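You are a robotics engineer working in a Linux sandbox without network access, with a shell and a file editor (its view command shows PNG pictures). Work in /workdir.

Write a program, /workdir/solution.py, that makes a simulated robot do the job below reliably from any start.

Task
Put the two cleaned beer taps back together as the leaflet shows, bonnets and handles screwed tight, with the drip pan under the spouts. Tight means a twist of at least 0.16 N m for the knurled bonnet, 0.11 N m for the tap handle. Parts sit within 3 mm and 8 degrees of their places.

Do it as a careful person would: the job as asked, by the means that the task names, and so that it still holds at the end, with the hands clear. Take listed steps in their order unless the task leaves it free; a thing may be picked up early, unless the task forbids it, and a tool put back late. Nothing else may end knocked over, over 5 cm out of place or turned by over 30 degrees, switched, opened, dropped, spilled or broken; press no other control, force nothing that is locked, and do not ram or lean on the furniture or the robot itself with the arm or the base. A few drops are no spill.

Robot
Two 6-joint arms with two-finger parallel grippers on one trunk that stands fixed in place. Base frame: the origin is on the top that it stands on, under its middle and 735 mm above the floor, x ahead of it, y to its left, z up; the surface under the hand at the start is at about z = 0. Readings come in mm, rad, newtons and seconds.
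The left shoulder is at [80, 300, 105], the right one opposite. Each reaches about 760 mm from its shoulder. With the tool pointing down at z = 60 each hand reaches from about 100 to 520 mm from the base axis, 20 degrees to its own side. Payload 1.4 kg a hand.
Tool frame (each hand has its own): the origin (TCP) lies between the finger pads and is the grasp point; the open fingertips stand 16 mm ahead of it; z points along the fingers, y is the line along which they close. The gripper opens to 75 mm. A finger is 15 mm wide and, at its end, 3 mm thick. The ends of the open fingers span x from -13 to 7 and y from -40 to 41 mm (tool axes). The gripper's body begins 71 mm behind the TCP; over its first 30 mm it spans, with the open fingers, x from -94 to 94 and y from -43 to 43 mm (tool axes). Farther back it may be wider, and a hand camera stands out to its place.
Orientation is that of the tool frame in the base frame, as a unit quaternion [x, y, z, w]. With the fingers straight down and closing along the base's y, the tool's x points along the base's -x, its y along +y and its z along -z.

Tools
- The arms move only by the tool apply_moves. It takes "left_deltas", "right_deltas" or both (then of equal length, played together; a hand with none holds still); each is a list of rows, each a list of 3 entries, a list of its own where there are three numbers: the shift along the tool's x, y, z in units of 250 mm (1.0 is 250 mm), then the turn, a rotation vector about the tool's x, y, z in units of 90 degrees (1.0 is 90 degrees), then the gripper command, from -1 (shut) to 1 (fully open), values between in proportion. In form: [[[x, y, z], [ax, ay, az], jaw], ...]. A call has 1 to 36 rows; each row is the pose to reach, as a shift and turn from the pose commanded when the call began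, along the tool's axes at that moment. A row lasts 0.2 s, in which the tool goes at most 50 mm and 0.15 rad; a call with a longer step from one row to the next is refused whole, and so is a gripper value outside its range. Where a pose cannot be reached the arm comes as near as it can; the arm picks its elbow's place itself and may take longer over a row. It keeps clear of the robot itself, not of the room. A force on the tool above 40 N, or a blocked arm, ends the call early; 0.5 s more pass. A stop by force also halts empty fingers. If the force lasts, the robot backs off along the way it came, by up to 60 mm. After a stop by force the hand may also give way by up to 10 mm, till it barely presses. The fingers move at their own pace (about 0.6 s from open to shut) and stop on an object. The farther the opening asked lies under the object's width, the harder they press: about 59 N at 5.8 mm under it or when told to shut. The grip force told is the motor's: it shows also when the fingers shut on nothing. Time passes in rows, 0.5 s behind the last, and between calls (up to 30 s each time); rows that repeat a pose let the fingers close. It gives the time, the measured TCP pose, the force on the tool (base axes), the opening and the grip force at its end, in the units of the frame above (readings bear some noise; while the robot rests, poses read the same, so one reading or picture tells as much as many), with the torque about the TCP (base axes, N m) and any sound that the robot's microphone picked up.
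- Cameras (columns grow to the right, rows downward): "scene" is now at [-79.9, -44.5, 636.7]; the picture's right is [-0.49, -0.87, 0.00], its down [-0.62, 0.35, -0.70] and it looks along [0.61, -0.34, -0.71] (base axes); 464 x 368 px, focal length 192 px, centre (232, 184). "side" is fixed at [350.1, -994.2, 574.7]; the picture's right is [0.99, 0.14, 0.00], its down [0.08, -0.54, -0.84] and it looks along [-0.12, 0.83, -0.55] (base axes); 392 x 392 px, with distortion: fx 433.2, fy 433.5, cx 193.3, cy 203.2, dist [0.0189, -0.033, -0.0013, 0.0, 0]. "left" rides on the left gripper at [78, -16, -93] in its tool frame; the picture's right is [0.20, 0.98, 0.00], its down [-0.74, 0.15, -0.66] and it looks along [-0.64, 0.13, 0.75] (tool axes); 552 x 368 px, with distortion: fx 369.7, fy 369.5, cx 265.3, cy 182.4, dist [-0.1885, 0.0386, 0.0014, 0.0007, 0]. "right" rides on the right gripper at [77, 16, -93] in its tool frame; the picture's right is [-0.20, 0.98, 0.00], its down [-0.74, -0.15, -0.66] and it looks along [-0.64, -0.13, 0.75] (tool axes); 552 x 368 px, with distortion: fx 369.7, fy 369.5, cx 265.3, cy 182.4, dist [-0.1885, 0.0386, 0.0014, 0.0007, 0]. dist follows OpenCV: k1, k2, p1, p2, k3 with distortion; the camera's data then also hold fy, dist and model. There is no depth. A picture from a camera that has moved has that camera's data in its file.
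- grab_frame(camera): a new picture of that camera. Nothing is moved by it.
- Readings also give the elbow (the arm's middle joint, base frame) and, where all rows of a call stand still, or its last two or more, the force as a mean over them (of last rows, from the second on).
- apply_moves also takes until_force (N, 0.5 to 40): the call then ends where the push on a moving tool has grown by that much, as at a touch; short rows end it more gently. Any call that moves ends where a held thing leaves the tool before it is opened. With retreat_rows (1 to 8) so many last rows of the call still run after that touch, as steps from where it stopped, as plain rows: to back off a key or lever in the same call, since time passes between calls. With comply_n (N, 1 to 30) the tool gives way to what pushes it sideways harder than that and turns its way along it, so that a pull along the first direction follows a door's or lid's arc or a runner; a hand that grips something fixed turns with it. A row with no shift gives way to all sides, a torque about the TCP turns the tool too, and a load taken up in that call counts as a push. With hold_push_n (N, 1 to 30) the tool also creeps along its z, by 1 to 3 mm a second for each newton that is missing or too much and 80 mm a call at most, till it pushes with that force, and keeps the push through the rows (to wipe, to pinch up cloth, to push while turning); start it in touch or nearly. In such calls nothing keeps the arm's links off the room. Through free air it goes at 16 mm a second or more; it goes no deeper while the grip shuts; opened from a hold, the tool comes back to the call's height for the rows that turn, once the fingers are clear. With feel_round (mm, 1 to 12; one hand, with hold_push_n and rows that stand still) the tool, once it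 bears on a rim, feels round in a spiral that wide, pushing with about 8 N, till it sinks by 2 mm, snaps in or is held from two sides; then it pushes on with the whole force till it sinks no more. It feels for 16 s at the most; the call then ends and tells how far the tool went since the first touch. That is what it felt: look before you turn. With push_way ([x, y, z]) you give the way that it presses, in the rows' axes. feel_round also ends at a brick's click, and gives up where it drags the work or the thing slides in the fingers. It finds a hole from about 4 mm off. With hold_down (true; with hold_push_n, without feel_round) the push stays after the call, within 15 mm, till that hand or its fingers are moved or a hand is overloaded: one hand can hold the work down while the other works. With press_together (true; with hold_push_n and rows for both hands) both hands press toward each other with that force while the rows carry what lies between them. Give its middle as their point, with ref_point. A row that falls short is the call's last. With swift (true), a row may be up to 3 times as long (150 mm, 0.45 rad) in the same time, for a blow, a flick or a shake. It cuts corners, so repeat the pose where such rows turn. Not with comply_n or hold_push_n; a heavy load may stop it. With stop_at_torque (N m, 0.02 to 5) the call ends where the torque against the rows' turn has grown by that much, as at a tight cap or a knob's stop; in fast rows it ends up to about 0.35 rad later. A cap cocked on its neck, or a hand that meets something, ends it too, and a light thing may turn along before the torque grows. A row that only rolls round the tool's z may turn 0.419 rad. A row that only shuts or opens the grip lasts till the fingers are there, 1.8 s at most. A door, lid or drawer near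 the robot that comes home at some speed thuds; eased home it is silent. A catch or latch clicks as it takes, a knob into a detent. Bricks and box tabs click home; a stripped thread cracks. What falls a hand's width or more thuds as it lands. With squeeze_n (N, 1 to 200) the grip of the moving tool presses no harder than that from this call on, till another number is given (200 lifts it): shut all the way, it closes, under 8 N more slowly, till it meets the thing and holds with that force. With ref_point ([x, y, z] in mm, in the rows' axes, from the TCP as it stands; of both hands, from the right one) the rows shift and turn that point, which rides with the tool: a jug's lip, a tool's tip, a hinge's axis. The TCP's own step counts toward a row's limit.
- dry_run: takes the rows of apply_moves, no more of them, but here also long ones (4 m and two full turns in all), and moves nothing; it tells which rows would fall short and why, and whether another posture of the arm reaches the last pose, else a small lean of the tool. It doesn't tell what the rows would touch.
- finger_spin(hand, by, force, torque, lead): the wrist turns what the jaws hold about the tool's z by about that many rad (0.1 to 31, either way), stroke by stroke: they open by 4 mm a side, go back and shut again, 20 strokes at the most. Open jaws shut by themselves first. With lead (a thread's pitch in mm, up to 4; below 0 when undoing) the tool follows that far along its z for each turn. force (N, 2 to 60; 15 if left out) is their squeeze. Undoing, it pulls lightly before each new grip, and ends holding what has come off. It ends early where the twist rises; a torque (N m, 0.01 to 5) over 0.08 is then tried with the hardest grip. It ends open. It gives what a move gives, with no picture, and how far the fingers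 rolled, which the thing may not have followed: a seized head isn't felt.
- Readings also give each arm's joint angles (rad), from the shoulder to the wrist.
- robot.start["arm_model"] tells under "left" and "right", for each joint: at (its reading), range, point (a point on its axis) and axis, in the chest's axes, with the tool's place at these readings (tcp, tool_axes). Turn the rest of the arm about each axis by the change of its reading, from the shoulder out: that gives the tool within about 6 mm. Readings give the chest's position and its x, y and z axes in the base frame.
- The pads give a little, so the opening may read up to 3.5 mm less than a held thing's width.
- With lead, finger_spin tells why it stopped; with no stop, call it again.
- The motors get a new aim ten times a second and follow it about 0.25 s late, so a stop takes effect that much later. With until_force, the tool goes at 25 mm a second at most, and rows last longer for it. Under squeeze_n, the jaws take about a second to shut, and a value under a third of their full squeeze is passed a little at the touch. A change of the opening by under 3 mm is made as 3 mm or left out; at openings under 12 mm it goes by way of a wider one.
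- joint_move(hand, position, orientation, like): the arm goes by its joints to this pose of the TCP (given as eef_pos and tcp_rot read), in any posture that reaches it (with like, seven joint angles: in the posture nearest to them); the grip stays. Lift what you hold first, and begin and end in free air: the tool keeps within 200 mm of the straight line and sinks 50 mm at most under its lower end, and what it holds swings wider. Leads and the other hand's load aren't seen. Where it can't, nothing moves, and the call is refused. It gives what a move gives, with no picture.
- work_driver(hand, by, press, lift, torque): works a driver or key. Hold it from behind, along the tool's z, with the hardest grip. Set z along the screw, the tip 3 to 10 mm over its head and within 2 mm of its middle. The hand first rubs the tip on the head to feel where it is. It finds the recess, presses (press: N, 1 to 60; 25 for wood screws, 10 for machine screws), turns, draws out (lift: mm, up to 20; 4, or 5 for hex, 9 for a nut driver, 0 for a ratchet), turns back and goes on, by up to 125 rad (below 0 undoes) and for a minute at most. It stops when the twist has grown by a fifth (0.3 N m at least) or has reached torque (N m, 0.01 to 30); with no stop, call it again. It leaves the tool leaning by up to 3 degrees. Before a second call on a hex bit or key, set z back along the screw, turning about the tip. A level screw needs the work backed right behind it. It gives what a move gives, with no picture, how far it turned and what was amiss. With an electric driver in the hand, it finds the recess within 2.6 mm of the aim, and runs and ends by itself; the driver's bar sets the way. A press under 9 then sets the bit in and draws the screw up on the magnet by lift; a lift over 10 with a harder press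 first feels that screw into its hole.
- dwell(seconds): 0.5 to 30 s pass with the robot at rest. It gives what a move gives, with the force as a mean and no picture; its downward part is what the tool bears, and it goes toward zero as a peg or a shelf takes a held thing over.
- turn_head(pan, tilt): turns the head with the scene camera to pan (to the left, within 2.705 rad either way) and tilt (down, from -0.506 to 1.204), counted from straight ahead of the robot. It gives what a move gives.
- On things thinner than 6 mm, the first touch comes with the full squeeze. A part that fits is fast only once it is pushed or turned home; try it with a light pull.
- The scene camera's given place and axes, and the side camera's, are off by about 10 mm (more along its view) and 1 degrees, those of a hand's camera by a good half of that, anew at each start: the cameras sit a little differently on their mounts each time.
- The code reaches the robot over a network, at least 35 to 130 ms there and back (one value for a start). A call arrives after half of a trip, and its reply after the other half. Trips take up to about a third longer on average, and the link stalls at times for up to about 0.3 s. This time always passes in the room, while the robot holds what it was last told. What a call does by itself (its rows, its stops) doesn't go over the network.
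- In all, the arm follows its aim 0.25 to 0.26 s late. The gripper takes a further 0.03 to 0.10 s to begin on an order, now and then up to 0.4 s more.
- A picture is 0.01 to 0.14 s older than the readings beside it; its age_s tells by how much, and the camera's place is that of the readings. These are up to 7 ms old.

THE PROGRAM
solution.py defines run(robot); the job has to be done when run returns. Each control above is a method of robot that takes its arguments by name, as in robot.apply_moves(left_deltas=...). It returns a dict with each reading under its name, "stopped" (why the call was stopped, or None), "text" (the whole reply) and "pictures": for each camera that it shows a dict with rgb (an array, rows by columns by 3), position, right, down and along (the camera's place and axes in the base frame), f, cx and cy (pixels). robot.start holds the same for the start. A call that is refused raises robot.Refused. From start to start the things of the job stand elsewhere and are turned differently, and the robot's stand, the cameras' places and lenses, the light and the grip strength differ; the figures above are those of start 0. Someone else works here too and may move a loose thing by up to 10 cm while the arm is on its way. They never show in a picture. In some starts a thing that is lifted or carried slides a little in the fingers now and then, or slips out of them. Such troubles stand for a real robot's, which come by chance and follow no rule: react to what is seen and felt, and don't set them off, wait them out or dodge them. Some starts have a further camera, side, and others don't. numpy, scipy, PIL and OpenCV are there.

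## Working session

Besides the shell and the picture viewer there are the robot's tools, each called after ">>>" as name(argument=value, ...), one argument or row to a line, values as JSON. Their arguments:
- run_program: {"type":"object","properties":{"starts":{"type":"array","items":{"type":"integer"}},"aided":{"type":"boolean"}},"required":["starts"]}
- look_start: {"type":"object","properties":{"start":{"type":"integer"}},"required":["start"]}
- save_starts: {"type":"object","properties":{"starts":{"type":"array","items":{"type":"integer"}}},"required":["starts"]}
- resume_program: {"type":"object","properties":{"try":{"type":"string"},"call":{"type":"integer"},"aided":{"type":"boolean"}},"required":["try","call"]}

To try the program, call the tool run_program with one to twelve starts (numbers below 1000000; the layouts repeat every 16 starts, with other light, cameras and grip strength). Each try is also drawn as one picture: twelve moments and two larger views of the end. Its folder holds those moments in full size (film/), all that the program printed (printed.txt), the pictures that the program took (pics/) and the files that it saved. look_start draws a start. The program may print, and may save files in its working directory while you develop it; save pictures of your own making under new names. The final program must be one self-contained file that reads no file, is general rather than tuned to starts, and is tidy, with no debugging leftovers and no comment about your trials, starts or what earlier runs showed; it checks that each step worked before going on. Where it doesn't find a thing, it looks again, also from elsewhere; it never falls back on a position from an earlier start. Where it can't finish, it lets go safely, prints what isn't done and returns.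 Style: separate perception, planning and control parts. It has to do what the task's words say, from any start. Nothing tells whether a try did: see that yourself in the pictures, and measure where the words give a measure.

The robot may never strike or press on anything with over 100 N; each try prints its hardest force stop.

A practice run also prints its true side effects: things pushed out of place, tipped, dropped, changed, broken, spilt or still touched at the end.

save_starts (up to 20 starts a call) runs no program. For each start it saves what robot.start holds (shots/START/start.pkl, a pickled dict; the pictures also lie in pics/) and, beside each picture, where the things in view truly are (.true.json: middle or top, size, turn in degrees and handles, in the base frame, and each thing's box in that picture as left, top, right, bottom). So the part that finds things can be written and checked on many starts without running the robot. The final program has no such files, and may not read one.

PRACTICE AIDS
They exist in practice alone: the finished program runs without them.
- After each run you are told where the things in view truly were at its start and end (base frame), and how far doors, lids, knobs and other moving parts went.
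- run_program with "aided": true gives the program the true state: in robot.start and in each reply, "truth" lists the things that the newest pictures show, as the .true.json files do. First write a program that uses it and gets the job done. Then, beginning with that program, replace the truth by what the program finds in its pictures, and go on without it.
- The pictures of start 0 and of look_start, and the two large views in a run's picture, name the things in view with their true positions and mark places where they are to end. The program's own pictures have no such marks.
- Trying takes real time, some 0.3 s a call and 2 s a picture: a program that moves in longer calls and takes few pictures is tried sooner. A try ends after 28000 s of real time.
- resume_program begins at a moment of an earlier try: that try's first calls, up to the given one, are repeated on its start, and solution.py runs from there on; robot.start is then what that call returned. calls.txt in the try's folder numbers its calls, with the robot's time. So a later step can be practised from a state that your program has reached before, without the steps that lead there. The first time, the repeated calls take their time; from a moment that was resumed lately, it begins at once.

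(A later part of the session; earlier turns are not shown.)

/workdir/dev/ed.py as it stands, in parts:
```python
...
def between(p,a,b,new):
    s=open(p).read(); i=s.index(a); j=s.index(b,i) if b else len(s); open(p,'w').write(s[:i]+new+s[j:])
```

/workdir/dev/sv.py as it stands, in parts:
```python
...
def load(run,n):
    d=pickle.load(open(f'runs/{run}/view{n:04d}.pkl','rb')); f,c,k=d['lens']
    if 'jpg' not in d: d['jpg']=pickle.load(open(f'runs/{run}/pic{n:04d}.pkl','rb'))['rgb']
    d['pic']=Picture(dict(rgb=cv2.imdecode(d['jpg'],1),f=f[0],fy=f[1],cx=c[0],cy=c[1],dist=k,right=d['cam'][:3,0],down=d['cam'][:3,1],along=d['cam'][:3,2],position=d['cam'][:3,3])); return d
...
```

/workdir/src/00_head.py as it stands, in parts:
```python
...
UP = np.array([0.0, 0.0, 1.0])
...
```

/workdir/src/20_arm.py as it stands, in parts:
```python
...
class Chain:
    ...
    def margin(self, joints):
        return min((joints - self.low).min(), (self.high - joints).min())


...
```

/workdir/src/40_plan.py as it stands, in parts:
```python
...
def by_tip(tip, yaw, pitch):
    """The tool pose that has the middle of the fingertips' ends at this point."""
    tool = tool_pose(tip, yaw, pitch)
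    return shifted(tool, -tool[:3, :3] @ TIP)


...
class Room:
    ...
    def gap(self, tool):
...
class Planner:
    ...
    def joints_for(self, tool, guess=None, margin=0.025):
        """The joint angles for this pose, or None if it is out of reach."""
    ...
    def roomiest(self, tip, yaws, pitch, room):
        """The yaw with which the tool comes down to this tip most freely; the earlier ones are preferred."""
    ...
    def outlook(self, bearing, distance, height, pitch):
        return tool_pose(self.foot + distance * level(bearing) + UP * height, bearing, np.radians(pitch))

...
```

```bash
cd /workdir && cat src/60_work.py
```

```text
# ======================================================================================
# Control: looking, carrying and fitting
# ======================================================================================

PARTS = {"pan": 1, "bonnet": 2, "handle": 2, "holder": 2, "lever": 2, "seal": 2, "ring": 2}

# The fingertips' height on the part, its width there, the opening and the force, and how far above it the open fingers pass.
Grip = namedtuple("Grip", "height width opening force clear")
GRIPS = {
    "pan": Grip(7, 50, 68, 25, 22),
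    "seal": Grip(1, 17, 30, 8, 12),
    "lever": Grip(10, 7.5, 30, 20, 42),
    "ring": Grip(0.5, 17, 30, 12, 14),
    "bonnet": Grip(4, 35, 52, 20, 24),
    "handle": Grip(40, 25, 46, 24, 54),
}


def overview(robot):
    """The rough poses of the board and the stand, from the head camera."""
    found = find_board_and_stand(Picture(robot.start["pictures"]["scene"]))
    for pan in (-0.7, -0.3, 0.3, 0.7):
        if found is None:
            robot.turn_head(pan=pan, tilt=0.85)
            found = find_board_and_stand(Picture(robot.grab_frame(camera="scene")["pictures"]["scene"]))
    if found is None:
        raise Trouble("the tap stand was not found")
    return found


class Worker:
    """One arm with its camera, and what it knows of the work."""

    def __init__(self, robot):
        self.board, stand = overview(robot)
        hand = "right" if stand[1, 3] < 0 else "left"
        chain = Chain(robot.start, hand)
        self.servo = Servo(robot, hand, chain)
        first = Picture(robot.start["pictures"][hand])
        self.told_mount = inverse(self.servo.told_tool()) @ first.told_pose
        self.arm = ArmModel(chain, self.told_mount)
        self.world = World(self.arm)
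        self.plan = Planner(self.world)
        self.stand = self.world.add(Thing("stand", stand), (15, 15, *STANDING, 0.05))
        self.fitted = {}
        self.held = self.taken_from = self.taken_with = self.missed_at = None

    def tool(self):
        return self.arm.forward(self.servo.joints, self.servo.sense)[0]

    def reach(self, tool, guess=None):
        joints = self.plan.joints_for(tool, guess)
        if joints is None:
            raise Trouble("a pose is out of reach")
        return joints

    def view(self):
        servo = self.servo
        picture = servo.picture(servo.hand)
        joints = servo.chain.solve(picture.told_pose @ inverse(self.told_mount), servo.joints)
        return View(picture, servo.joints if joints is None else joints, servo.sense, self.arm.mount, servo.opening)

    def look(self):
        if self.has_dropped():
            raise Trouble(f"the {self.held.kind} is not in the fingers")
        view = self.view()
        if self.held:
            back = inverse(self.tool())
            self.held.observe(view, -back[:3, 2], [(thing.kind, back @ thing.pose) for thing in self.world.things])
        self.world.observe(view)
        return view

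    def has_dropped(self):
        return self.held is not None and self.servo.opening < 0.6 * GRIPS[self.taken_from.kind].width

    # ---- moving

    def travel(self, tool, opening=None, pace=25.0):
        """Goes by a clear way to this position, leaning the tool more if its reach requires it."""
        goal = self.plan.nearest(tool, 0.03)
        if goal is None:
            raise Trouble("a place is out of reach")
        if np.abs(self.servo.command - self.servo.sag - self.servo.joints).max() > 0.05:
            self.servo.rest()
        widest = max(self.servo.opening, opening or 0)
        self.servo.sag *= np.abs(goal - self.servo.joints).max() < 0.3
        self.servo.follow(self.plan.route(self.servo.joints, goal, Room(self.world.things, widest, self.held)), pace, opening)

    def line(self, tool, step):
        """The joint path of a straight move to this pose."""
        start = self.tool()
        twist, path = twist_between(start, tool), [self.servo.joints]
        count = 1 + int(max(np.linalg.norm(twist[:3]), 150 * np.linalg.norm(twist[3:])) / step)
        for i in range(count):
            path.append(self.reach(nudged(start, twist * (i + 1) / count), path[-1]))
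        return np.array(path[1:])

    def slide(self, tool, step=4.0):
        self.servo.play(self.servo.leading(self.line(tool, step)))

    def rise(self, height):
        """Goes straight up as far as it can, leaning the tool more if its reach requires it."""
        for share in (1, 0.6, 0.3):
            joints = self.plan.nearest(shifted(self.tool(), UP * height * share), 0.035)
            if joints is not None:
                return self.slide(self.arm.forward(joints)[0])

    def glide(self, tool, step=1.0):
        """A slow and exact straight move."""
        path = self.line(tool, step)
        self.servo.shake_along(np.vstack([path] + [path[-1]] * 3))

    def rates(self, point):
        """How a point of the tool frame moves per rad of each joint."""
        tool, pivots, axes = self.arm.forward(self.servo.joints, self.servo.sense)
        return joint_twists(pivots, axes, carry(tool, point))[:3]

    def trim(self, point, goal, across=0.35, height=0.8, tries=5):
        """Brings a point of the tool frame to the goal with the wrist and the shoulder alone."""
        for _ in range(tries):
            error, rates = goal - carry(self.tool(), point), self.rates(point)
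            if np.linalg.norm(error[:2]) < across and abs(error[2]) < height:
                return
            change = np.zeros(6)
            change[[3, 4]] = np.linalg.solve(rates[:2, [3, 4]], error[:2])
            if abs((error - rates @ change)[2]) > height:
                change[[1, 3, 4]] = np.linalg.solve(rates[:, [1, 3, 4]], error)
            chosen = np.linalg.norm(rates * change, axis=0) > 0.5 * across
            self.servo.shake_to(self.servo.joints + change * chosen, chosen, 1.4, 10)

    def settle(self, tool, point, across=0.35, height=0.8):
        target = self.reach(tool, self.servo.joints)
        if self.servo.shake_to(target) > 0.007:
            self.servo.shake_to(target)
        self.trim(point, carry(tool, point), across, height)

    def dip(self, point, depth, step=0.8):
        """Lowers a point of the tool frame with the shoulder alone, so that no other joint slips."""
        change = -depth / self.rates(point)[2, 1]
        shares = np.linspace(0, 1, 2 + int(abs(depth) / step))
        self.servo.play(self.servo.joints + np.outer(shares * change + np.sign(change) * FRICTION[1], np.eye(6)[1]))

    def above(self, tool, point, gap):
        """The pose from which a dip by the gap leads to this one."""
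        joints = self.reach(tool)
        _, pivots, axes = self.arm.forward(joints)
        joints[1] += gap / joint_twists(pivots, axes, carry(tool, point))[2, 1]
        return self.arm.forward(joints)[0]

    def line_up(self, place, spot, gaps, across):
        """Brings a spot of the load to rest the last of these gaps above its place, on the arc of a dip.

        place() gives the tool's pose with the load at its place, by what is known at that moment.
        """
        def aim(gap):
            point = self.held.point(z=spot)
            return point, self.above(place(), point, gap)

        point, tool = aim(gaps[0])
        self.settle(tool, point, 1.0, 1.5)
        point, tool = aim(gaps[1])
        self.dip(point, (carry(self.tool(), point) - carry(tool, point))[2], 1.5)
        for _ in range(4):
            self.look()
            point, tool = aim(gaps[1])
            point, tool = aim(gaps[1] - np.clip((carry(tool, point) - carry(self.tool(), point))[2], -1.5, 1.5))
            if np.linalg.norm((carry(tool, point) - carry(self.tool(), point))[:2]) < 1.25 * across:
                return
            self.trim(point, carry(tool, point), across, 1.2)

    def height_of(self, spot):
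        return carry(self.tool(), self.held.point(z=spot))[2]

    def lower(self, spot, height):
        """Dips a spot of the load to this height."""
        self.dip(self.held.point(z=spot), self.height_of(spot) - height)

    def swing(self, start, pivot, angle, sink=0.0):
        """Turns the tool from the start pose about the vertical through the pivot."""
        path = [self.servo.joints]
        for share in np.linspace(0, 1, 2 + int(abs(angle) / 0.12)):
            path.append(self.reach(shifted(turned(start, pivot, UP * angle * share), -UP * sink * share), path[-1]))
        self.servo.play(self.servo.leading(path[1:]))

    # ---- finding

    def calibrate_mount(self, tool):
        """Finds how the camera sits on the hand, from the fingers in its pictures."""
        for pitch in (0.0, 0.3, 0.6):
            self.travel(leaned(tool, tool[:3, 3], self.plan.bearing(tool[:3, 3]), pitch))
            shots = []
            for opening in (FULL_OPENING, 15, 45):
                self.servo.grip(opening)
                shots.append((self.servo.picture(self.servo.hand), self.servo.opening))
            mount = find_mount(shots, self.told_mount)
            if mount is not None:
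                self.arm.mount = mount
                return
        raise Trouble("the fingers do not show in the hand camera")

    def survey(self):
        stops = self.plan.survey(self.board, self.stand.pose)
        swing = self.plan.bearing(self.tool()[:3, 3]) - self.plan.bearing(stops[0][:3, 3])
        self.calibrate_mount(turned(stops[0], self.plan.foot, UP * swing))
        for index, stop in enumerate(stops):
            self.travel(stop, FULL_OPENING, 30)
            view = self.look()
            if index:
                discover(self.world, view, self.board, PARTS)
        for kind, number in PARTS.items():
            for thing in sorted(self.world.of_kind(kind), key=lambda thing: -thing.sightings)[number:]:
                self.world.remove(thing)

    def missing(self):
        return [kind for kind, number in PARTS.items() if len(self.world.of_kind(kind)) < number]

    def find(self, kind):
        """The loose parts of a kind. Missing ones are looked for: near where one was missed, then all over the board."""
        stops = [] if self.missed_at is None else self.plan.around(self.missed_at)
        for stop in stops + self.plan.survey(self.board, self.stand.pose, 30):
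            if kind not in self.missing():
                break
            self.travel(stop, FULL_OPENING, 30)
            discover(self.world, self.look(), self.board, self.missing())
        if kind in self.missing():
            raise Trouble(f"a {kind} was not found")
        return [thing for thing in self.world.of_kind(kind) if thing not in self.fitted.values()]

    def nearest(self, kind, point):
        return min(self.find(kind), key=lambda thing: np.linalg.norm(thing.position - point))

    def miss(self, part):
        """Forgets a part that is not where it should be, along with what it stood in."""
        self.missed_at = part.position
        self.fitted = {key: thing for key, thing in self.fitted.items() if thing is not part}
        for thing in list(self.world.things):
            if thing is part or (thing.kind == "holder" and np.linalg.norm(thing.position - part.position) < 30 and not thing.shows()):
                self.world.remove(thing)
        raise Trouble(f"the {part.kind} is not where it should be")

    # ---- taking and leaving

    def take(self, part, pitch, yaws, across=0.5):
        """Grips a part, facing along that of the yaws which leaves the hand most room."""
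        grip = GRIPS[part.kind]
        room = Room([thing for thing in self.world.things if thing is not part], grip.opening)
        turn = self.plan.roomiest(part.point(z=grip.height), yaws, pitch, room) - heading(part.pose)

        def grasp(rise=0.0):
            return by_tip(part.point(z=grip.height) + UP * rise, heading(part.pose) + turn, pitch)

        self.world.loosen(part, (0.7, 0.7, 0, 0, 0, 0))
        for back, rise in ((grip.clear + 45, 0), (0, grip.clear)):
            self.travel(grasp(rise) @ pose((0, 0, -back)), grip.opening)
            self.look()
            if not part.shows():
                self.miss(part)
        self.glide(grasp(), 2.0)
        self.look()
        self.trim(TIP, carry(grasp(), TIP), across, max(across, 0.7))
        self.servo.grip(0, grip.force)
        frame = inverse(self.tool()) @ part.pose
        grip_point = carry(frame, UP * (grip.height + 4))
        self.world.remove(part)
        self.held, self.taken_from = Load(part.kind, shifted(frame, [0, -grip_point[1], 0]), grip_point * [1, 0, 1]), part
        self.taken_with = grasp()
        self.look()

    def let_go(self, frame, spread, on=None):
        """Opens the fingers; the part is taken to come to rest near this pose."""
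        part = Thing(self.taken_from.kind, frame)
        self.servo.grip(GRIPS[part.kind].opening)
        self.servo.sag[:] = 0
        self.held = None
        return self.world.add(part, spread, on)

    def put_back(self):
        """Returns the load to where it was taken from."""
        home = self.taken_from.pose
        grip, foot = GRIPS[self.taken_from.kind], LEVER_FOOT if self.taken_from.kind == "lever" else 0

        def place():
            return holding(self.held, self.taken_with, home[:3, 3] + UP * (3 - foot / 3.5))

        if np.linalg.norm((self.tool() - place())[:2, 3]) > 10:
            self.travel(shifted(place(), UP * (20 - foot)))
            self.look()
        self.line_up(place, foot, (12, 9), 0.7)
        self.lower(0, home[2, 3] - 0.5)
        for extra in (1, 4):
            if self.height_of(0) > home[2, 3] + 1.5:
                self.glide(holding(self.held, self.taken_with, home[:3, 3] - UP * extra))
        part = self.let_go(upright(home[:3, 3], heading(self.tool() @ self.held.pose)), (1, 1, 0.5, 0.05, 0.05, 0.02))
        self.rise(grip.clear)
        return part

    def recover(self):
        """Empties the hand after trouble and brings it into free air."""
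        if self.has_dropped():
            self.missed_at, self.held = carry(self.tool(), TIP) * [1, 1, 0], None
        if self.held:
            self.rise(35)
            self.put_back()
        self.servo.grip(min(FULL_OPENING, max(self.servo.opening + 16, 30)))
        self.servo.sag[:] = 0
        self.rise(30)
```

```bash
cd /workdir && cat src/70_steps.py; cat dev/harness.py dev/noscrew.py dev/yaw1.py
```

```text
# ======================================================================================
# The steps of the leaflet
# ======================================================================================

PAN_TILT, PAN_LAID, PAN_PLACE = np.radians(25), -68.0, -48.3
TURNS = np.array([0.0, 0.5, -0.5, 1.0, -1.0])
ASIDES = np.array([(0, 0, 0), (0, 0, 0), (0, 0.6, 0), (0, -0.6, 0), (1, 0, 0), (-1, 0, 0), (0, 1.2, 0), (0, -1.2, 0)])

# The thread's lead, the part's height when it is home, the least twist in N m, and the turn in rad that is more than enough.
Thread = namedtuple("Thread", "lead home twist turn")
THREADS = {"bonnet": Thread(1.5, 123.6, 0.16, 36), "handle": Thread(1.25, 160.2, 0.11, 40)}


def on_axis(worker, side, height):
    return worker.stand.point(NECK_X, side * NECK_Y, height)


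def in_stand(worker, thing):
    return inverse(worker.stand.pose) @ thing.pose


def lay_pan(worker):
    """Lays the pan on the front of the plate, tilted so that the hand keeps clear of the spouts."""
    def laid(shift):
        frame = pose((PAN_LAID, 0, PLATE_TOP + (PAN_LAID + 85) * np.tan(PAN_TILT) + 0.5), rotation([0, -PAN_TILT, 0]))
        options = [worker.stand.pose @ shifted(frame, shift) @ upright(0, yaw) @ inverse(worker.held.pose) for yaw in (np.pi / 2, -np.pi / 2)]
        return max(options, key=lambda tool: -tool[:3, 0] @ worker.stand.pose[:3, 1])

    pan = worker.find("pan")[0]
    bearing = worker.plan.bearing(pan.position)
    along = wrapped(heading(pan.pose) - bearing, np.pi)
    worker.take(pan, 0, bearing + np.array([along, along - np.copysign(np.pi, along)]), 1.0)
    worker.rise(30)
    worker.look()
    worker.travel(laid((-45, 0, 22)), pace=15)
    worker.look()
    worker.settle(laid((-18, 0, 7)), TIP, 1.5, 2.5)
    worker.look()
    worker.glide(laid((0, 0, 4)))
    worker.look()
    worker.trim(TIP, carry(laid((0, 0, 1)), TIP), 1.0, 1.5, 2)
    frame = worker.stand.pose @ upright((PAN_LAID, 0, PLATE_TOP), np.pi / 2)
    worker.fitted["pan"] = worker.let_go(frame, (4, 4, 2, 0.03, 0.03, 0.04), worker.stand)
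    worker.rise(22)


def shove(worker, facing, start, end):
    """Pushes with the ends of the shut fingers from one point to another. All is given in the stand's frame."""
    axes = rotation([0, -PAN_TILT, 0]) @ tool_pose(0, facing, 0)[:3, :3]

    def at(point):
        return worker.stand.pose @ pose(point - axes @ TIP, axes)

    way, aim, aloft = unit(end - start), end, start - 32 * axes[:, 2]
    worker.travel(at(aloft))
    worker.look()
    worker.glide(at(start), 3)
    worker.settle(at(start), TIP, 1.0, 1.0)
    for _ in range(4):
        worker.glide(at(aim), 1.5)
        lack = (end - carry(inverse(worker.stand.pose) @ worker.tool(), TIP)) @ way
        if lack < 0.7:
            break
        aim = aim + way * min(lack, 4)
    worker.slide(at(end - 8 * way))
    worker.slide(at(end - 8 * way - 32 * axes[:, 2]))


def sight(worker):
    """A new view, with the camera's pose in the stand's frame."""
    view = worker.look()
    return view, inverse(worker.stand.pose) @ worker.world.camera(view)


def measure_pan(worker):
    """The pose of the laid pan in the stand's frame, seen from both sides."""
    pan = worker.fitted["pan"]
    worker.world.loosen(pan, (6, 3, 2, 0.03, 0.02, 0.04))
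    for distance in (112, 130):
        sights = []
        for across in (-20, 20):
            worker.travel(worker.stand.pose @ by_tip((-distance, across, 85), 0, np.radians(10)), 0)
            sights.append(sight(worker))
        fit = pan_on_stand(sights)
        if fit.score > 0.45:
            worker.world.remove(pan)
            pan.pose = worker.stand.pose @ fit.pose
            worker.world.add(pan, (0.5, 0.5, 0.3, 0.005, 0.005, 0.01), worker.stand)
            return fit.pose
    worker.miss(pan)


def push_pan(worker):
    """Pushes the pan to the middle between the rails and back under the spouts."""
    for slack in np.arange(1.3, 2.4, 0.15):
        frame = measure_pan(worker)
        x, y, z = frame[:3, 3]
        if abs(y) > slack + 0.3 or z > PLATE_TOP + 2:
            side = np.sign(y)
            end = np.array([x - 8, side * (PAN_SIZE[0] / 2 + 6.5), PLATE_TOP + 14])
            shove(worker, side * np.pi / 2, end + [0, y + side * 7, 0], end)
        elif x < PAN_PLACE - slack or abs(wrapped(heading(frame) - np.pi / 2, np.pi)) > 0.05:
            end = np.array([PAN_PLACE - PAN_SIZE[1] / 2 - 2.6, 0, PLATE_TOP + 8])
            shove(worker, np.pi / 2, end + [x - PAN_PLACE - 8, 0, 0], end)
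        else:
            return
        worker.world.loosen(worker.stand, (0.5, 0.5, 0, 0, 0, 0.003), worker.fitted.values())
    raise Trouble("the pan did not get to its place")


def take_for_tap(worker, kind, side, highest, wish):
    """Takes a round part, leaning the tool as it must to hold the part at the highest level. Returns the tool's pose there."""
    plan, top = worker.plan, on_axis(worker, side, highest + GRIPS[kind].height)
    pitch = plan.least_pitch(lambda pitch: [by_tip(top, plan.bearing(top), pitch)], np.radians(wish))
    part = worker.nearest(kind, top)
    worker.take(part, pitch, plan.bearing(part.position) + TURNS, 0.45 if kind in ("seal", "ring") else 0.7)
    worker.rise(20)
    worker.look()
    return tool_pose(top, plan.bearing(top), pitch)


def come_over(worker, place, rise):
    """Carries the load to just above its place, with a look on the way."""
    worker.travel(shifted(place(), UP * (rise + 15) - 35 * level(worker.plan.bearing(place()[:3, 3]))))
    worker.look()
    worker.travel(shifted(place(), UP * rise), pace=10)
    worker.look()


def insert(worker, place, spot, clear, across, depth, wobbly=None):
    """Sinks a spot of the load by this depth past the pose place(), trying again a little aside while it meets a rim."""
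    for aside in ASIDES:
        def aim():
            return shifted(place(), aside)

        if wobbly:
            worker.world.loosen(wobbly, (0, 0, 0, 0.015, 0.015, 0))
        worker.line_up(aim, spot, (clear, 5), across)
        mouth = carry(place(), worker.held.point(z=spot))[2]
        worker.lower(spot, mouth - 4)
        worker.glide(shifted(aim(), -UP * depth), 0.7)
        worker.look()
        if worker.height_of(spot) < mouth - 3.5:
            return
        clear = 9
        worker.glide(shifted(place(), UP * clear))
        worker.look()
    raise Trouble(f"the {worker.taken_from.kind} does not go in")


def leave_on_tap(worker, side, height, spread):
    """Lets the load go; it should come to rest at this height."""
    part = worker.let_go(upright(on_axis(worker, side, height)), (0.3, 0.3, spread, 0.02, 0.02, 1e-3), worker.stand)
    worker.fitted[part.kind, side] = part
    return part


def sights_of_tap(worker, side):
    """Looks at the neck of a tap from one side after another."""
    worker.rise(8)
    for turn in (0, 0.45 * side, -0.3 * side):
        yaw = worker.plan.bearing(on_axis(worker, side, 0)) + turn
        worker.travel(by_tip(on_axis(worker, side, NECK_TOP + 40) - 35 * level(yaw), yaw, np.radians(12)), 50)
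        yield sight(worker)


def inspect(worker, part, side):
    """Makes sure that a part shows where it was left on a tap."""
    if not any(part.shows() for _ in sights_of_tap(worker, side)):
        worker.miss(part)


def put_seal(worker, side):
    tool = take_for_tap(worker, "seal", side, NECK_TOP + 10, 4)

    def place():
        return holding(worker.held, tool, on_axis(worker, side, NECK_TOP))

    come_over(worker, place, 12)
    worker.line_up(place, 0, (6, 3), 0.35)
    worker.lower(0, NECK_TOP - 1.5)
    leave_on_tap(worker, side, SOCKET_FLOOR, 0.3)


def seat_seal(worker, side):
    """Makes sure that the seal lies on the floor of the socket; one that hangs askew is poked down with the shut fingers."""
    def poking(depth):
        return by_tip(on_axis(worker, side, NECK_TOP - depth), worker.plan.bearing(on_axis(worker, side, 0)) + turn, np.radians(12))

    for turn in (0, 0.8, -0.8):
        state = next(filter(None, (seal_in_socket(*each, side) for each in sights_of_tap(worker, side))), None)
        if state == "seated":
            return
        if state is None:
            worker.miss(worker.fitted["seal", side])
        worker.travel(poking(-15), 0)
        worker.look()
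        worker.settle(poking(-5), TIP, 0.6, 1.5)
        worker.glide(poking(9))
        worker.glide(poking(-8))
    raise Trouble("the seal hangs askew in its socket")


def take_lever(worker, side, pitch):
    """Takes a lever with its tongue along the fingers' blades, as the slot will need it."""
    lever, yaws = worker.nearest("lever", on_axis(worker, side, 0)), [heading(worker.stand.pose)]
    for _ in range(3):
        worker.take(lever, pitch, yaws)
        trials, scores = np.radians(np.arange(-90, 90, 3)), 0
        for rise in (18, 8, 8):
            worker.rise(rise)
            scores = scores + tongue_scores(worker.look(), worker.held, trials)
        worker.held.kind, worker.held.pose = "keyed lever", worker.held.pose @ upright(0, trials[scores.argmax()])
        tongue = heading(worker.tool() @ worker.held.pose)
        if abs(wrapped(tongue - heading(worker.tool()), np.pi)) < 0.4:
            return
        lever, yaws = worker.put_back(), tongue + np.array([0, np.pi])
    raise Trouble("the lever's tongue could not be turned along the slot")


def put_lever(worker, side):
    plan, slot = worker.plan, heading(worker.stand.pose)
    pitch = plan.least_pitch(lambda pitch: [by_tip(on_axis(worker, side, NECK_TOP + 40), slot + turn, pitch) for turn in (-0.45, 0, 0.45)], np.radians(8))

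    def place():
        tool = holding(worker.held, tool_pose(0, slot, pitch), on_axis(worker, side, SOCKET_FLOOR - LEVER_FOOT))
        frame = tool @ worker.held.pose
        return turned(tool, frame[:3, 3], UP * wrapped(heading(worker.stand.pose) - heading(frame), np.pi))

    take_lever(worker, side, pitch)
    come_over(worker, place, 26)
    insert(worker, place, LEVER_FOOT, 20, 0.3, SOCKET_FLOOR - LEVER_FOOT - BALL_IN_TAP)
    inspect(worker, leave_on_tap(worker, side, BALL_IN_TAP, 0.5), side)


def pass_over_stem(worker, tool, side, spot, clear, across):
    """Brings the hole at a spot of the load over the end of the lever's stem, from this far above."""
    lever = worker.fitted["lever", side]

    def place():
        return holding(worker.held, tool, lever.point(z=LEVER_TOP) - UP * spot)

    worker.world.loosen(lever, (0, 0, 0, 0.025, 0.025, 0))
    come_over(worker, place, clear + 5)
    insert(worker, place, spot, clear, across, BALL_IN_TAP + LEVER_TOP - HANDLE_ON_THREAD, lever)
    worker.world.loosen(lever, (0, 0, 0, 0.015, 0.015, 0))


def put_ring(worker, side):
    tool = take_for_tap(worker, "ring", side, BALL_IN_TAP + LEVER_TOP + 14, 8)
    pass_over_stem(worker, tool, side, 0, 8, 0.4)
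    worker.glide(holding(worker.held, tool, on_axis(worker, side, NECK_TOP + 6)), 1.5)
    worker.look()
    inspect(worker, leave_on_tap(worker, side, RING_IN_TAP, 0.6), side)


def put_bonnet(worker, side):
    tool = take_for_tap(worker, "bonnet", side, BALL_IN_TAP + LEVER_TOP + 12, 8)

    def place():
        return holding(worker.held, tool, on_axis(worker, side, NECK_TOP - 1))

    pass_over_stem(worker, tool, side, BONNET_CEILING, 22, 0.6)
    insert(worker, place, 0, 8, 0.4, NECK_TOP - BONNET_ON_THREAD)
    leave_on_tap(worker, side, BONNET_ON_THREAD, 1)


def put_handle(worker, side):
    tool = take_for_tap(worker, "handle", side, BALL_IN_TAP + LEVER_TOP + 16, 20)
    pass_over_stem(worker, tool, side, 0, 8, 0.4)
    leave_on_tap(worker, side, HANDLE_ON_THREAD, 1.5)


def screw_tight(kind, worker, side):
    """Turns a part down its thread stroke by stroke, until the twist has grown well beyond what is asked."""
    part, thread, grip, servo = worker.fitted[kind, side], THREADS[kind], GRIPS[kind], worker.servo

    def tip():
        return on_axis(worker, side, in_stand(worker, part)[2, 3] + grip.height)

    others = [thing for thing in worker.world.things if thing is not worker.stand and thing not in near(worker.world.things, tip(), 30)]
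    pitch, last, first = worker.plan.widest_stroke(tip(), Room(others, grip.opening))
    yaw, twists, growth = worker.plan.bearing(tip()), [], 0.0
    worker.travel(by_tip(tip(), yaw, pitch), grip.opening, 10)
    for _ in range(int(thread.turn / (first - last)) + 1):
        worker.world.loosen(part, (0, 0, 0.5, 0.005, 0.005, 0))
        worker.look()
        if np.linalg.norm(tip() - carry(worker.tool(), TIP)) > 2.5:
            servo.shake_to(worker.reach(by_tip(tip(), yaw, pitch), servo.joints), rows=8)
        spot, force = tip(), None
        while yaw - last > 0.04 and growth < 1.8 * thread.twist:
            seated = growth > 0.09
            if force != (2 if seated else 1) * grip.force:
                force = (2 if seated else 1) * grip.force
                servo.grip(0, force)
            angle = min(0.05 if seated else 0.47, yaw - last)
            sink = UP * thread.lead * angle / (2 * np.pi)
            worker.swing(by_tip(spot, yaw, pitch), spot, -angle, sink[2])
            yaw, spot = yaw - angle, spot - sink
            twists.append(servo.reading("torque")[2])
            growth = twists[-1] - min(np.median(twists), 0.22)
        if growth >= 1.8 * thread.twist:
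            break
        servo.grip(grip.opening)
        worker.swing(by_tip(spot, yaw, pitch), spot, first - yaw)
        yaw = first
    else:
        raise Trouble(f"the {kind} did not get tight")
    servo.rest()
    servo.grip(grip.opening)
    worker.world.loosen(part, (0, 0, 0.5, 0.005, 0.005, 0))
    worker.look()
    worker.rise(grip.clear / 2)
    if in_stand(worker, part)[2, 3] > thread.home + 1.5:
        raise Trouble(f"the {kind} is stuck before it is home")
# ---- dev harness
import pickle,time,sys,traceback
np.set_printoptions(precision=1,suppress=True,linewidth=200)
class Rec:
    def __init__(s,robot):
        s._r=robot; s.start=robot.start; s.Refused=robot.Refused; s.n=0; s.log=[]; s.clock=0; s.truth=None
    def __getattr__(s,n):
        if n.startswith('_'): raise AttributeError(n)
        f=getattr(s._r,n)
        def g(**kw):
            s.n+=1; r=f(**kw); s.clock=r.get('clock',s.clock); s.truth=r.get('truth',s.truth)
            if n not in ('grab_frame','dry_run'):
                if r['stopped'] or any(not l.startswith(('left_','right','chest','head','clock')) for l in r['text'].strip().split('\n')): say('!!',n,[l for l in r['text'].split('\n') if not l.startswith(('left_','right','chest','head','clock'))])
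            if n=='grab_frame':
                d=dict(r['pictures'][kw['camera']]); d['rgb']=cv2.imencode('.png',np.asarray(d['rgb']))[1]; pickle.dump(d,open(f'pic{s.n:04d}.pkl','wb'))
            s.log.append((s.n,n,{k:v for k,v in r.items() if k!='pictures' and not k.startswith('left')}))
            return r
        return g
    def __getstate__(s): return dict(n=s.n)
REC=None; TRACE=open('trace.txt','w'); NV=[0]
def say(*a):
    print(f'[{REC.n}|{REC.clock:.0f}]',*a,file=TRACE,flush=True)
def save_view(w,view,tag=''):
    pic=view.picture; cam=w.world.camera(view); NV[0]+=1
    d=dict(joints=view.joints,sense=view.sense,lens=(pic.focal,pic.centre,pic.distortion),cam=cam,mount=w.arm.mount,tool=w.arm.forward(view.joints,view.sense)[0],opening=w.servo.opening,
           things=[(t.kind,t.pose) for t in w.world.things],held=getattr(w,'held',None) and (w.held.kind,w.held.pose),n=REC.n,tag=tag)
    pickle.dump(d,open(f'view{REC.n:04d}.pkl','wb'))
_look=Worker.look
def look(w,*a,**k):
    before=w.tool(); v=_look(w,*a,**k); e=twist_between(before,w.tool())*[1,1,1,1e3,1e3,1e3]
    h=getattr(w,'held',None)
    say('look',w.tool()[:3,3],'corr',e,' '.join(f'{t.kind[:2]}{t.match*100:.0f}' for t in w.world.things if t.seen>=10 and (t.kind not in('holder',) and (t.match<.6 or t.kind=='stand' or np.linalg.norm((t.position-w.tool()[:3,3])[:2])<60))),*(['held',h.position,np.degrees(h.pose[:3,2]),round(h.match,2),h.seen] if h else []))
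    save_view(w,v); return v
Worker.look=look
def checkpoint(w,name):
    pickle.dump(w.__dict__ and dump_state(w),open(f'ck_{name}.pkl','wb')); say('CHECKPOINT',name,'call',REC.n)
def dump_state(o,memo=None):
    memo={} if memo is None else memo
    if id(o) in memo: return memo[id(o)]
    if isinstance(o,Rec): return ('@robot',)
    if type(o).__name__ in globals() and isinstance(globals()[type(o).__name__],type) and hasattr(o,'__dict__') and type(o).__module__==Rec.__module__:
        r=memo[id(o)]={'@class':type(o).__name__}; r.update({k:dump_state(v,memo) for k,v in o.__dict__.items()}); return r
    if isinstance(o,list): return [dump_state(v,memo) for v in o]
    if isinstance(o,dict): return {k:dump_state(v,memo) for k,v in o.items() if k!='pictures'}
    return o
def load_state(o,memo=None):
    memo={} if memo is None else memo
    if id(o) in memo: return memo[id(o)]
    if isinstance(o,tuple) and len(o)==1 and o[0]=='@robot': return REC
    if isinstance(o,dict) and '@class' in o:
        r=memo[id(o)]=object.__new__(globals()[o['@class']]); r.__dict__.update({k:load_state(v,memo) for k,v in o.items() if k!='@class'}); return r
    if isinstance(o,list): return [load_state(v,memo) for v in o]
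    if isinstance(o,dict): return {k:load_state(v,memo) for k,v in o.items()}
    return o
def restore(run,name):
    return load_state(pickle.load(open(f'/workdir/runs/{run}/ck_{name}.pkl','rb')))
def sync(w): w.servo._take(REC.start); w.servo.rest()
def st(w,tag,*names):
    S=w.servo; say(tag,'lag',(S.command-S.joints)*1e3,'F',S.reading('ft_force'),'T',np.round(S.reading('torque'),2).tolist(),'tip',carry(inverse(w.stand.pose)@w.tool(),TIP),'yaw',round(np.degrees(wrapped(heading(w.tool())+np.pi)),1),tru(*names))
real_run=run
def main(robot): real_run(robot)
def run(robot):
    global REC
    REC=Rec(robot); t0=time.time(); pickle.dump(dict(robot.start),open('start.pkl','wb'))
    try: main(REC)
    except Exception: say(traceback.format_exc()); print(traceback.format_exc()[-900:])
    finally: pickle.dump(REC.log,open('log.pkl','wb')); print('real',round(time.time()-t0),'cpu',round(time.process_time()),'calls',REC.n)
def _wrap(cls,name,after):
    f=getattr(cls,name)
    def g(s,*a,**k):
        n=REC.n; r=f(s,*a,**k); after(s,REC.n-n,*a,**k); return r
    setattr(cls,name,g)
_wrap(Worker,'trim',lambda w,n,point,goal,*a,**k: say('trim',n,np.round(goal-carry(w.tool(),point),2).tolist()))
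_wrap(Worker,'glide',lambda w,n,tool,*a,**k: say('glide err',twist_between(w.tool(),tool)*[1,1,1,1e3,1e3,1e3],'F',w.servo.reading('ft_force')))
_wrap(Worker,'dip',lambda w,n,point,depth,*a,**k: say('dip',depth,'at',carry(inverse(w.stand.pose)@w.tool(),point),'F',w.servo.reading('ft_force')))
_wrap(Servo,'grip',lambda s,n,*a,**k: say('grip',a,s.opening,s.reading('finger_force')))
_wrap(Servo,'shake_to',lambda s,n,target,chosen=1.0,*a,**k: say('  shake',np.round((target-s.joints)*1e3,1)*chosen,'sag',s.sag*1e3))
_wrap(Worker,'slide',lambda w,n,tool,*a,**k: say('slide err',twist_between(w.tool(),tool)*[1,1,1,1e3,1e3,1e3],'F',w.servo.reading('ft_force')))
def rel(w,t): f=inverse(w.stand.pose)@t.pose; return t.kind,f[:3,3],np.degrees([heading(f),f[0,2],f[1,2]]),round(t.match,2)
def by_y(w,kind,high=False): return sorted([t for t in w.world.of_kind(kind) if (t.position[2]>100)==high],key=lambda t:t.position[1])
def tru(*names):
    return [(t['name'].split()[-1],t['centre'],t['yaw'],t['tilt'],t['foot_top_z']) for t in REC.truth or [] if t['name'].split()[-1] in names and (t['centre'][2]>100 or 'pan' in t['name'])]

def _tinit(s,m): Exception.__init__(s,m); say('TROUBLE',m,' <- '+' '.join(f.name for f in traceback.extract_stack()[-6:-1]))
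Trouble.__init__=_tinit
_carry_out=carry_out
def carry_out(w,key,put,finish):
    name=key if isinstance(key,str) else f'{key[0]}{key[1]}'
    checkpoint(w,name)
    def fin(w): checkpoint(w,name+'f'); finish(w)
    _carry_out(w,key,put,finish and fin); k=key if isinstance(key,str) else key[0]
    say('DONE',name,*rel(w,w.fitted[key]),tru(k))
def go_on(w,first,last=None):
    names=[t[1] if isinstance(t[1],str) else f'{t[1][0]}{t[1][1]}' for t in leaflet()]
    try:
        for t in leaflet()[names.index(first):None if last is None else names.index(last)+1]: carry_out(w,*t[1:])
    except Trouble as e: print('stopped',e)
    if last is None: withdraw(w)
    else: checkpoint(w,'end')
_wrap(Worker,'swing',lambda w,n,start,pivot,angle,*a,**k: say('swing',round(angle,2),'T',round(w.servo.reading('torque')[2],2),'off',pivot-carry(w.tool(),TIP)))
_wrap(Worker,'survey',lambda w,n: say('SURVEY',[(t.kind,t.position.round().astype(int).tolist(),t.sightings) for t in w.world.things]))
_wrap(Worker,'let_go',lambda w,n,*a,**k: say('let go',tru(w.taken_from.kind)))
_inspect=inspect
def inspect(w,part,*a,**k):
    _inspect(w,part,*a,**k); say('inspect True',*rel(w,part),part.seen,tru(part.kind))
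_sis=seal_in_socket
def seal_in_socket(*a):
    r=_sis(*a); say('seal state',r,tru('seal')); return r
_pos=pan_on_stand
def pan_on_stand(*a):
    r=_pos(*a); say('pan fit',r.pose[:3,3],round(r.score,2),tru('pan')); return r
_shove=shove
def shove(w,axes,start,end):
    say('shove',start,end,*rel(w,w.fitted['pan']),tru('pan')); _shove(w,axes,start,end)

def screw_tight(kind,worker,side): worker.rise(GRIPS[kind].clear/2)
import sys,os,numpy as np
os.makedirs('/workdir/tmp/fake',exist_ok=True); os.chdir('/workdir/tmp/fake'); sys.path.insert(0,'/workdir')
import solution as M
from solution import *
for run in sys.argv[1:]:
    w=M.restore(run,'lever-1'); slot=heading(w.stand.pose); plan=w.plan
    pitch=plan.least_pitch(lambda pitch: [by_tip(on_axis(w,-1,NECK_TOP+40),slot+turn,pitch) for turn in (-.45,0,.45)],np.radians(8))
    for part in sorted(w.world.of_kind('lever'),key=lambda t:t.position[1]):
        room=Room([t for t in w.world.things if t is not part and t.kind!='holder'],30); s=''
        for yaw in np.radians([-110,-90,-70,-45,0,45,70,80,90,110]):
            tools=[by_tip(part.point(z=10)+UP*r,yaw,pitch) for r in (0,15,40)]+[by_tip(part.point(z=10),yaw,pitch)@pose((0,0,-87))]
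            J=[plan.joints_for(t,margin=0) for t in tools[:3]]+[plan.nearest(tools[3],0)]
            s+=f' {np.degrees(yaw):.0f}:'+('X' if any(j is None for j in J) else f'{min(plan.chain.margin(j) for j in J):.2f}')+f'/{min(room.gap(t) for t in tools):.0f}'
        print(run,round(np.degrees(pitch)),part.position.round()[1],s)
```

```bash
cd /workdir && export PYTHONPATH=$PYTHONPATH:dev && cat dev/ed.py dev/ev.py dev/fake.py | head -150; ls runs/024_start14 | head -20; ls runs/024_start14 | wc -l; du -sh runs tmp; df -h . | tail -1; grep -h -i "lever" -A0 shots/0/pics/*scene.true.json | head; python - <<'E'
import json,glob
for f in sorted(glob.glob('/workdir/shots/*/pics/*scene.true.json')):
    d=json.load(open(f)); L=d if isinstance(d,list) else d.get('things',d)
    print(f.split('/')[3],[(t['centre'][1],t['yaw']) for t in L if 'lever' in t['name'] and 'holder' not in t['name']])
E
```

```text
def edit(p,*pairs):
    s=open(p).read()
    for a,b in pairs:
        assert s.count(a)==1,(p,a,s.count(a)); s=s.replace(a,b)
    open(p,'w').write(s)
def between(p,a,b,new):
    s=open(p).read(); i=s.index(a); j=s.index(b,i) if b else len(s); open(p,'w').write(s[:i]+new+s[j:])
"""per run: troubles, and true moves of things that are not in the hand"""
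import pickle,sys,glob,re,numpy as np
def events(d):
    L=pickle.load(open(d+'/log.pkl','rb')); out=[]
    for l in open(d+'/trace.txt'):
        if 'TROUBLE' in l or '!!' in l or 'Traceback' in l:
            m=re.match(r'\[(\d+)\|\d+\] (.*)',l); t=m.group(2).replace('TROUBLE ','T: ').split('  <- ')[0][:130]
            if not out or out[-1][1]!=t: out.append((int(m.group(1)),t))
        if 'DONE pan' in l: out.append((int(l[1:l.index('|')]),'pan '+re.sub(r'\s+',' ',l[l.index('pan pan')+8:]).strip()[:110])) if ', 0, [' not in l else 0
    last={}
    for n,name,r in L:
        for t in r.get('truth',[]):
            k=t.get('id',None) or t['name'].split()[-1]
            if k in('basket','leaflet','bin','board'): continue
            c=np.array(t['centre']); old=last.setdefault(k,[])
            if not old or min(np.linalg.norm(c-o) for o in old)>4:
                free=np.linalg.norm(c-r['right_eef_pos'])>45 if 'right_eef_pos' in r else False
                if free or (name=='apply_moves' and r['right_opening']<2):
                    if n>36: out.append((n,f'{k} at {c.astype(int).tolist()} tilt {t["tilt"]}'))
                    old.append(c)
                elif name=='apply_moves' and r['right_finger_force']<1: old.append(c)
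    return sorted(out)
for d in sorted(glob.glob(f'/workdir/runs/{sys.argv[1]}*'),key=lambda d:int(d.split('start')[1])):
    print(d.split('/')[-1],'; '.join(f'[{n}] {t}' for n,t in events(d)))
"""kinematic dry run of solution.py's main from a checkpoint (no pictures)"""
import sys,pickle,os,numpy as np
os.makedirs('/workdir/tmp/fake',exist_ok=True); os.chdir('/workdir/tmp/fake'); sys.path.insert(0,'/workdir')
import solution as M
from scipy.spatial.transform import Rotation
class Fake:
    Refused=Exception
    def __init__(s): s.start={}; s.t=0
    def apply_moves(s,right_deltas,**k):
        S=W.servo; T0=S.chain.forward(S.command)[0]; last=T0; q=S.command
        for r in right_deltas:
            T=T0@M.pose(np.array(r[0])*250,M.rotation(np.array(r[1])*np.pi/2)); d=M.twist_between(last,T); assert np.linalg.norm(d[:3])<50 and np.linalg.norm(d[3:])<.15,d; last=T
        q=S.chain.solve(T,q); q=np.clip(S.joints,q-M.FRICTION,q+M.FRICTION) if np.abs(q-S.joints).max()>.03 else q; T=S.chain.forward(q)[0]; s.t+=.2*len(right_deltas)+.5; o=(r[2]+1)*37.5
        return {'text':'','stopped':None,'clock':s.t,'right_eef_pos':T[:3,3],'right_tcp_rot':Rotation.from_matrix(T[:3,:3]).as_quat(),'right_joint angles':np.insert(q,2,0),'right_opening':o if o>1 else 17,'right_finger_force':0,'right_ft_force':np.zeros(3),'right_torque':np.zeros(3)}
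M.REC=M.Rec(Fake()); W=M.restore(sys.argv[1],sys.argv[2]); W.riders=getattr(W,'riders',[]); W.held=getattr(W,'held',None); W.servo.chain.high[2]=M.ELBOW_LIMIT
M.Worker.look=lambda w,*a:None; M.tongue_scores=lambda v,m,l,y:np.cos(2*(y-TY.pop(0))); TY=[1.57]*3+[0]*99
w=W; exec(sys.argv[3],dict(vars(M),w=W)); print('ok',M.REC.n,M.REC.clock)
calls.txt
ck_pan.pkl
ck_panf.pkl
ck_seal-1.pkl
ck_seal1.pkl
film.png
log.pkl
pic0003.pkl
pic0005.pkl
pic0007.pkl
pic0009.pkl
pic0011.pkl
pic0013.pkl
pic0015.pkl
pic0017.pkl
pic0019.pkl
pic0021.pkl
pic0023.pkl
pic0025.pkl
pic0027.pkl
274
1.2G	runs
5.1M	tmp
/dev/vda        252G  2.7G   79G   4% /
{"time_s": 0.0, "things": [{"name": "tap seal", "centre": [280.0, -100.0, 19.0], "size": [18.0, 18.0, 4.0], "yaw": -90.0, "tilt": 0, "foot_top_z": [17.0, 21.0]}, {"name": "tap lever", "centre": [355.0, -100.0, 42.0], "size": [17.0, 17.0, 62.0], "yaw": -90.0, "tilt": 0, "foot_top_z": [11.0, 73.0]}, {"name": "bearing ring", "centre": [280.0, -35.0, 20.0], "size": [18.0, 18.0, 6.0], "yaw": -90.0, "tilt": 0, "foot_top_z": [17.0, 23.0]}, {"name": "tap seal", "centre": [280.0, -420.0, 19.0], "size": [18.0, 18.0, 4.0], "yaw": -90.0, "tilt": 0, "foot_top_z": [17.0, 21.0]}, {"name": "tap lever", "centre": [355.0, -420.0, 42.0], "size": [17.0, 17.0, 62.0], "yaw": 0.0, "tilt": 0, "foot_top_z": [11.0, 73.0]}, {"name": "bearing ring", "centre": [280.0, -485.0, 20.0], "size": [18.0, 18.0, 6.0], "yaw": -90.0, "tilt": 0, "foot_top_z": [17.0, 23.0]}, {"name": "drip pan", "centre": [350.0, -570.0, 18.0], "size": [150.0, 50.0, 18.0], "yaw": 0.0, "tilt": 0, "foot_top_z": [9.0, 27.0], "box": [276, 167, 303, 193]}, {"name": "knurled bonnet", "centre": [360.0, -20.0, 19.0], "size": [35.0, 35.0, 20.0], "yaw": -90.0, "tilt": 0, "foot_top_z": [9.0, 29.0], "box": [164, 223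, 175, 234]}, {"name": "tap handle", "centre": [440.0, -60.0, 53.0], "size": [27.0, 27.0, 87.0], "yaw": -90.0, "tilt": 0, "foot_top_z": [9.0, 96.0], "box": [166, 194, 177, 212]}, {"name": "knurled bonnet", "centre": [360.0, -500.0, 19.0], "size": [35.0, 35.0, 20.0], "yaw": -90.0, "tilt": 0, "foot_top_z": [9.0, 29.0], "box": [273, 178, 281, 187]}, {"name": "tap handle", "centre": [440.0, -460.0, 53.0], "size": [27.0, 27.0, 87.0], "yaw": -90.0, "tilt": 0, "foot_top_z": [9.0, 96.0], "box": [257, 161, 264, 178]}, {"name": "wash basket", "centre": [355.0, 302.0, 50.0], "size": [300.0, 228.0, 100.0], "yaw": 0.0, "tilt": 0, "foot_top_z": [0.0, 100.0], "box": [0, 210, 112, 350]}, {"name": "tap leaflet", "centre": [641.0, 87.0, 133.0], "size": [420.0, 193.0, 265.0], "yaw": -84.0, "tilt": 0, "foot_top_z": [0.0, 265.0], "box": [23, 117, 182, 221]}, {"name": "tap board", "centre": [350.0, -260.0, 13.0], "size": [720.0, 300.0, 25.0], "yaw": -90.0, "tilt": 0, "foot_top_z": [0.0, 25.0], "box": [130, 160, 303, 291]}, {"name": "tap stand", "centre": [377.0, -266.0, 77.0], "size": [210.0, 170.0, 136.0], "yaw": -90.0, "tilt": 0, "foot_top_z": [9.0, 145.0], "box": [196, 165, 261, 227]}, {"name": "small wooden bin", "centre": [425.0, -790.0, 38.0], "size": [160.0, 160.0, 75.0], "yaw": -90.0, "tilt": 0, "foot_top_z": [0.0, 75.0], "box": [292, 137, 338, 163]}]}
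0 [(-100.0, -90.0), (-420.0, 0.0)]
1 [(-100.0, -90.0), (-420.0, 0.0)]
11 [(-100.0, -90.0), (-420.0, 0.0)]
13 [(-100.0, -90.0), (-420.0, 0.0)]
14 [(-100.0, -90.0), (-420.0, 0.0)]
15 [(-100.0, -90.0), (-420.0, 0.0)]
2 [(-100.0, -90.0), (-420.0, 0.0)]
3 [(-100.0, -90.0), (-420.0, 0.0)]
4 [(-100.0, -90.0), (-420.0, 0.0)]
6 [(-100.0, -90.0), (-420.0, 0.0)]
7 [(-100.0, -90.0), (-420.0, 0.0)]
8 [(-100.0, -90.0), (-420.0, 0.0)]
9 [(-100.0, -90.0), (-420.0, 0.0)]
```

```bash
cd /workdir && export PYTHONPATH=$PYTHONPATH:dev && for d in runs/024_* runs/023_*; do echo -n "$d: "; awk '/CHECKPOINT lever-1 /{f=1} /CHECKPOINT lever1 /{f=0} f' $d/trace.txt | grep -c "let go"; done; python - <<'E'
from ed import *
between('src/40_plan.py','    def roomiest(','    def outlook(','''    def ease(self, tip, yaw, pitch, room):
        """How freely the tool comes down to this tip, from 1 to 0; below that it can't."""
        tools = [by_tip(tip + UP * rise, yaw, pitch) for rise in (0, 15, 40)]
        postures = [self.joints_for(tool, margin=0.06) for tool in tools]
        if any(joints is None for joints in postures):
            return -1.0
        return min(1.0, *(room.gap(tool) / 12 for tool in tools), *(self.chain.margin(joints) / 0.16 for joints in postures))

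''')
E
grep -n "roomiest\|def gap" -A3 src/*.py | head -40
```

```text
runs/024_start11: 2
runs/024_start13: 2
runs/024_start14: 0
runs/024_start15: 2
runs/024_start16: 3
runs/024_start17: 2
runs/024_start18: 2
runs/024_start3: 2
runs/024_start4: 2
runs/024_start7: 2
runs/024_start8: 2
runs/024_start9: 0
runs/023_start0: 2
runs/023_start1: 2
runs/023_start2: 2
runs/023_start3: 0
runs/023_start4: 0
runs/023_start6: 2
src/40_plan.py:46:    def gap(self, tool):
src/40_plan.py-47-        local = carry(inverse(tool), self.points)
src/40_plan.py-48-        local = local[(np.abs(local) < 220).all(1)]
src/40_plan.py-49-        gap = min(30.0, carry(tool, self.corners)[:, 2].min())
--
src/60_work.py:247:        turn = self.plan.roomiest(part.point(z=grip.height), yaws, pitch, room) - heading(part.pose)
src/60_work.py-248-
src/60_work.py-249-        def grasp(rise=0.0):
src/60_work.py-250-            return by_tip(part.point(z=grip.height) + UP * rise, heading(part.pose) + turn, pitch)
```

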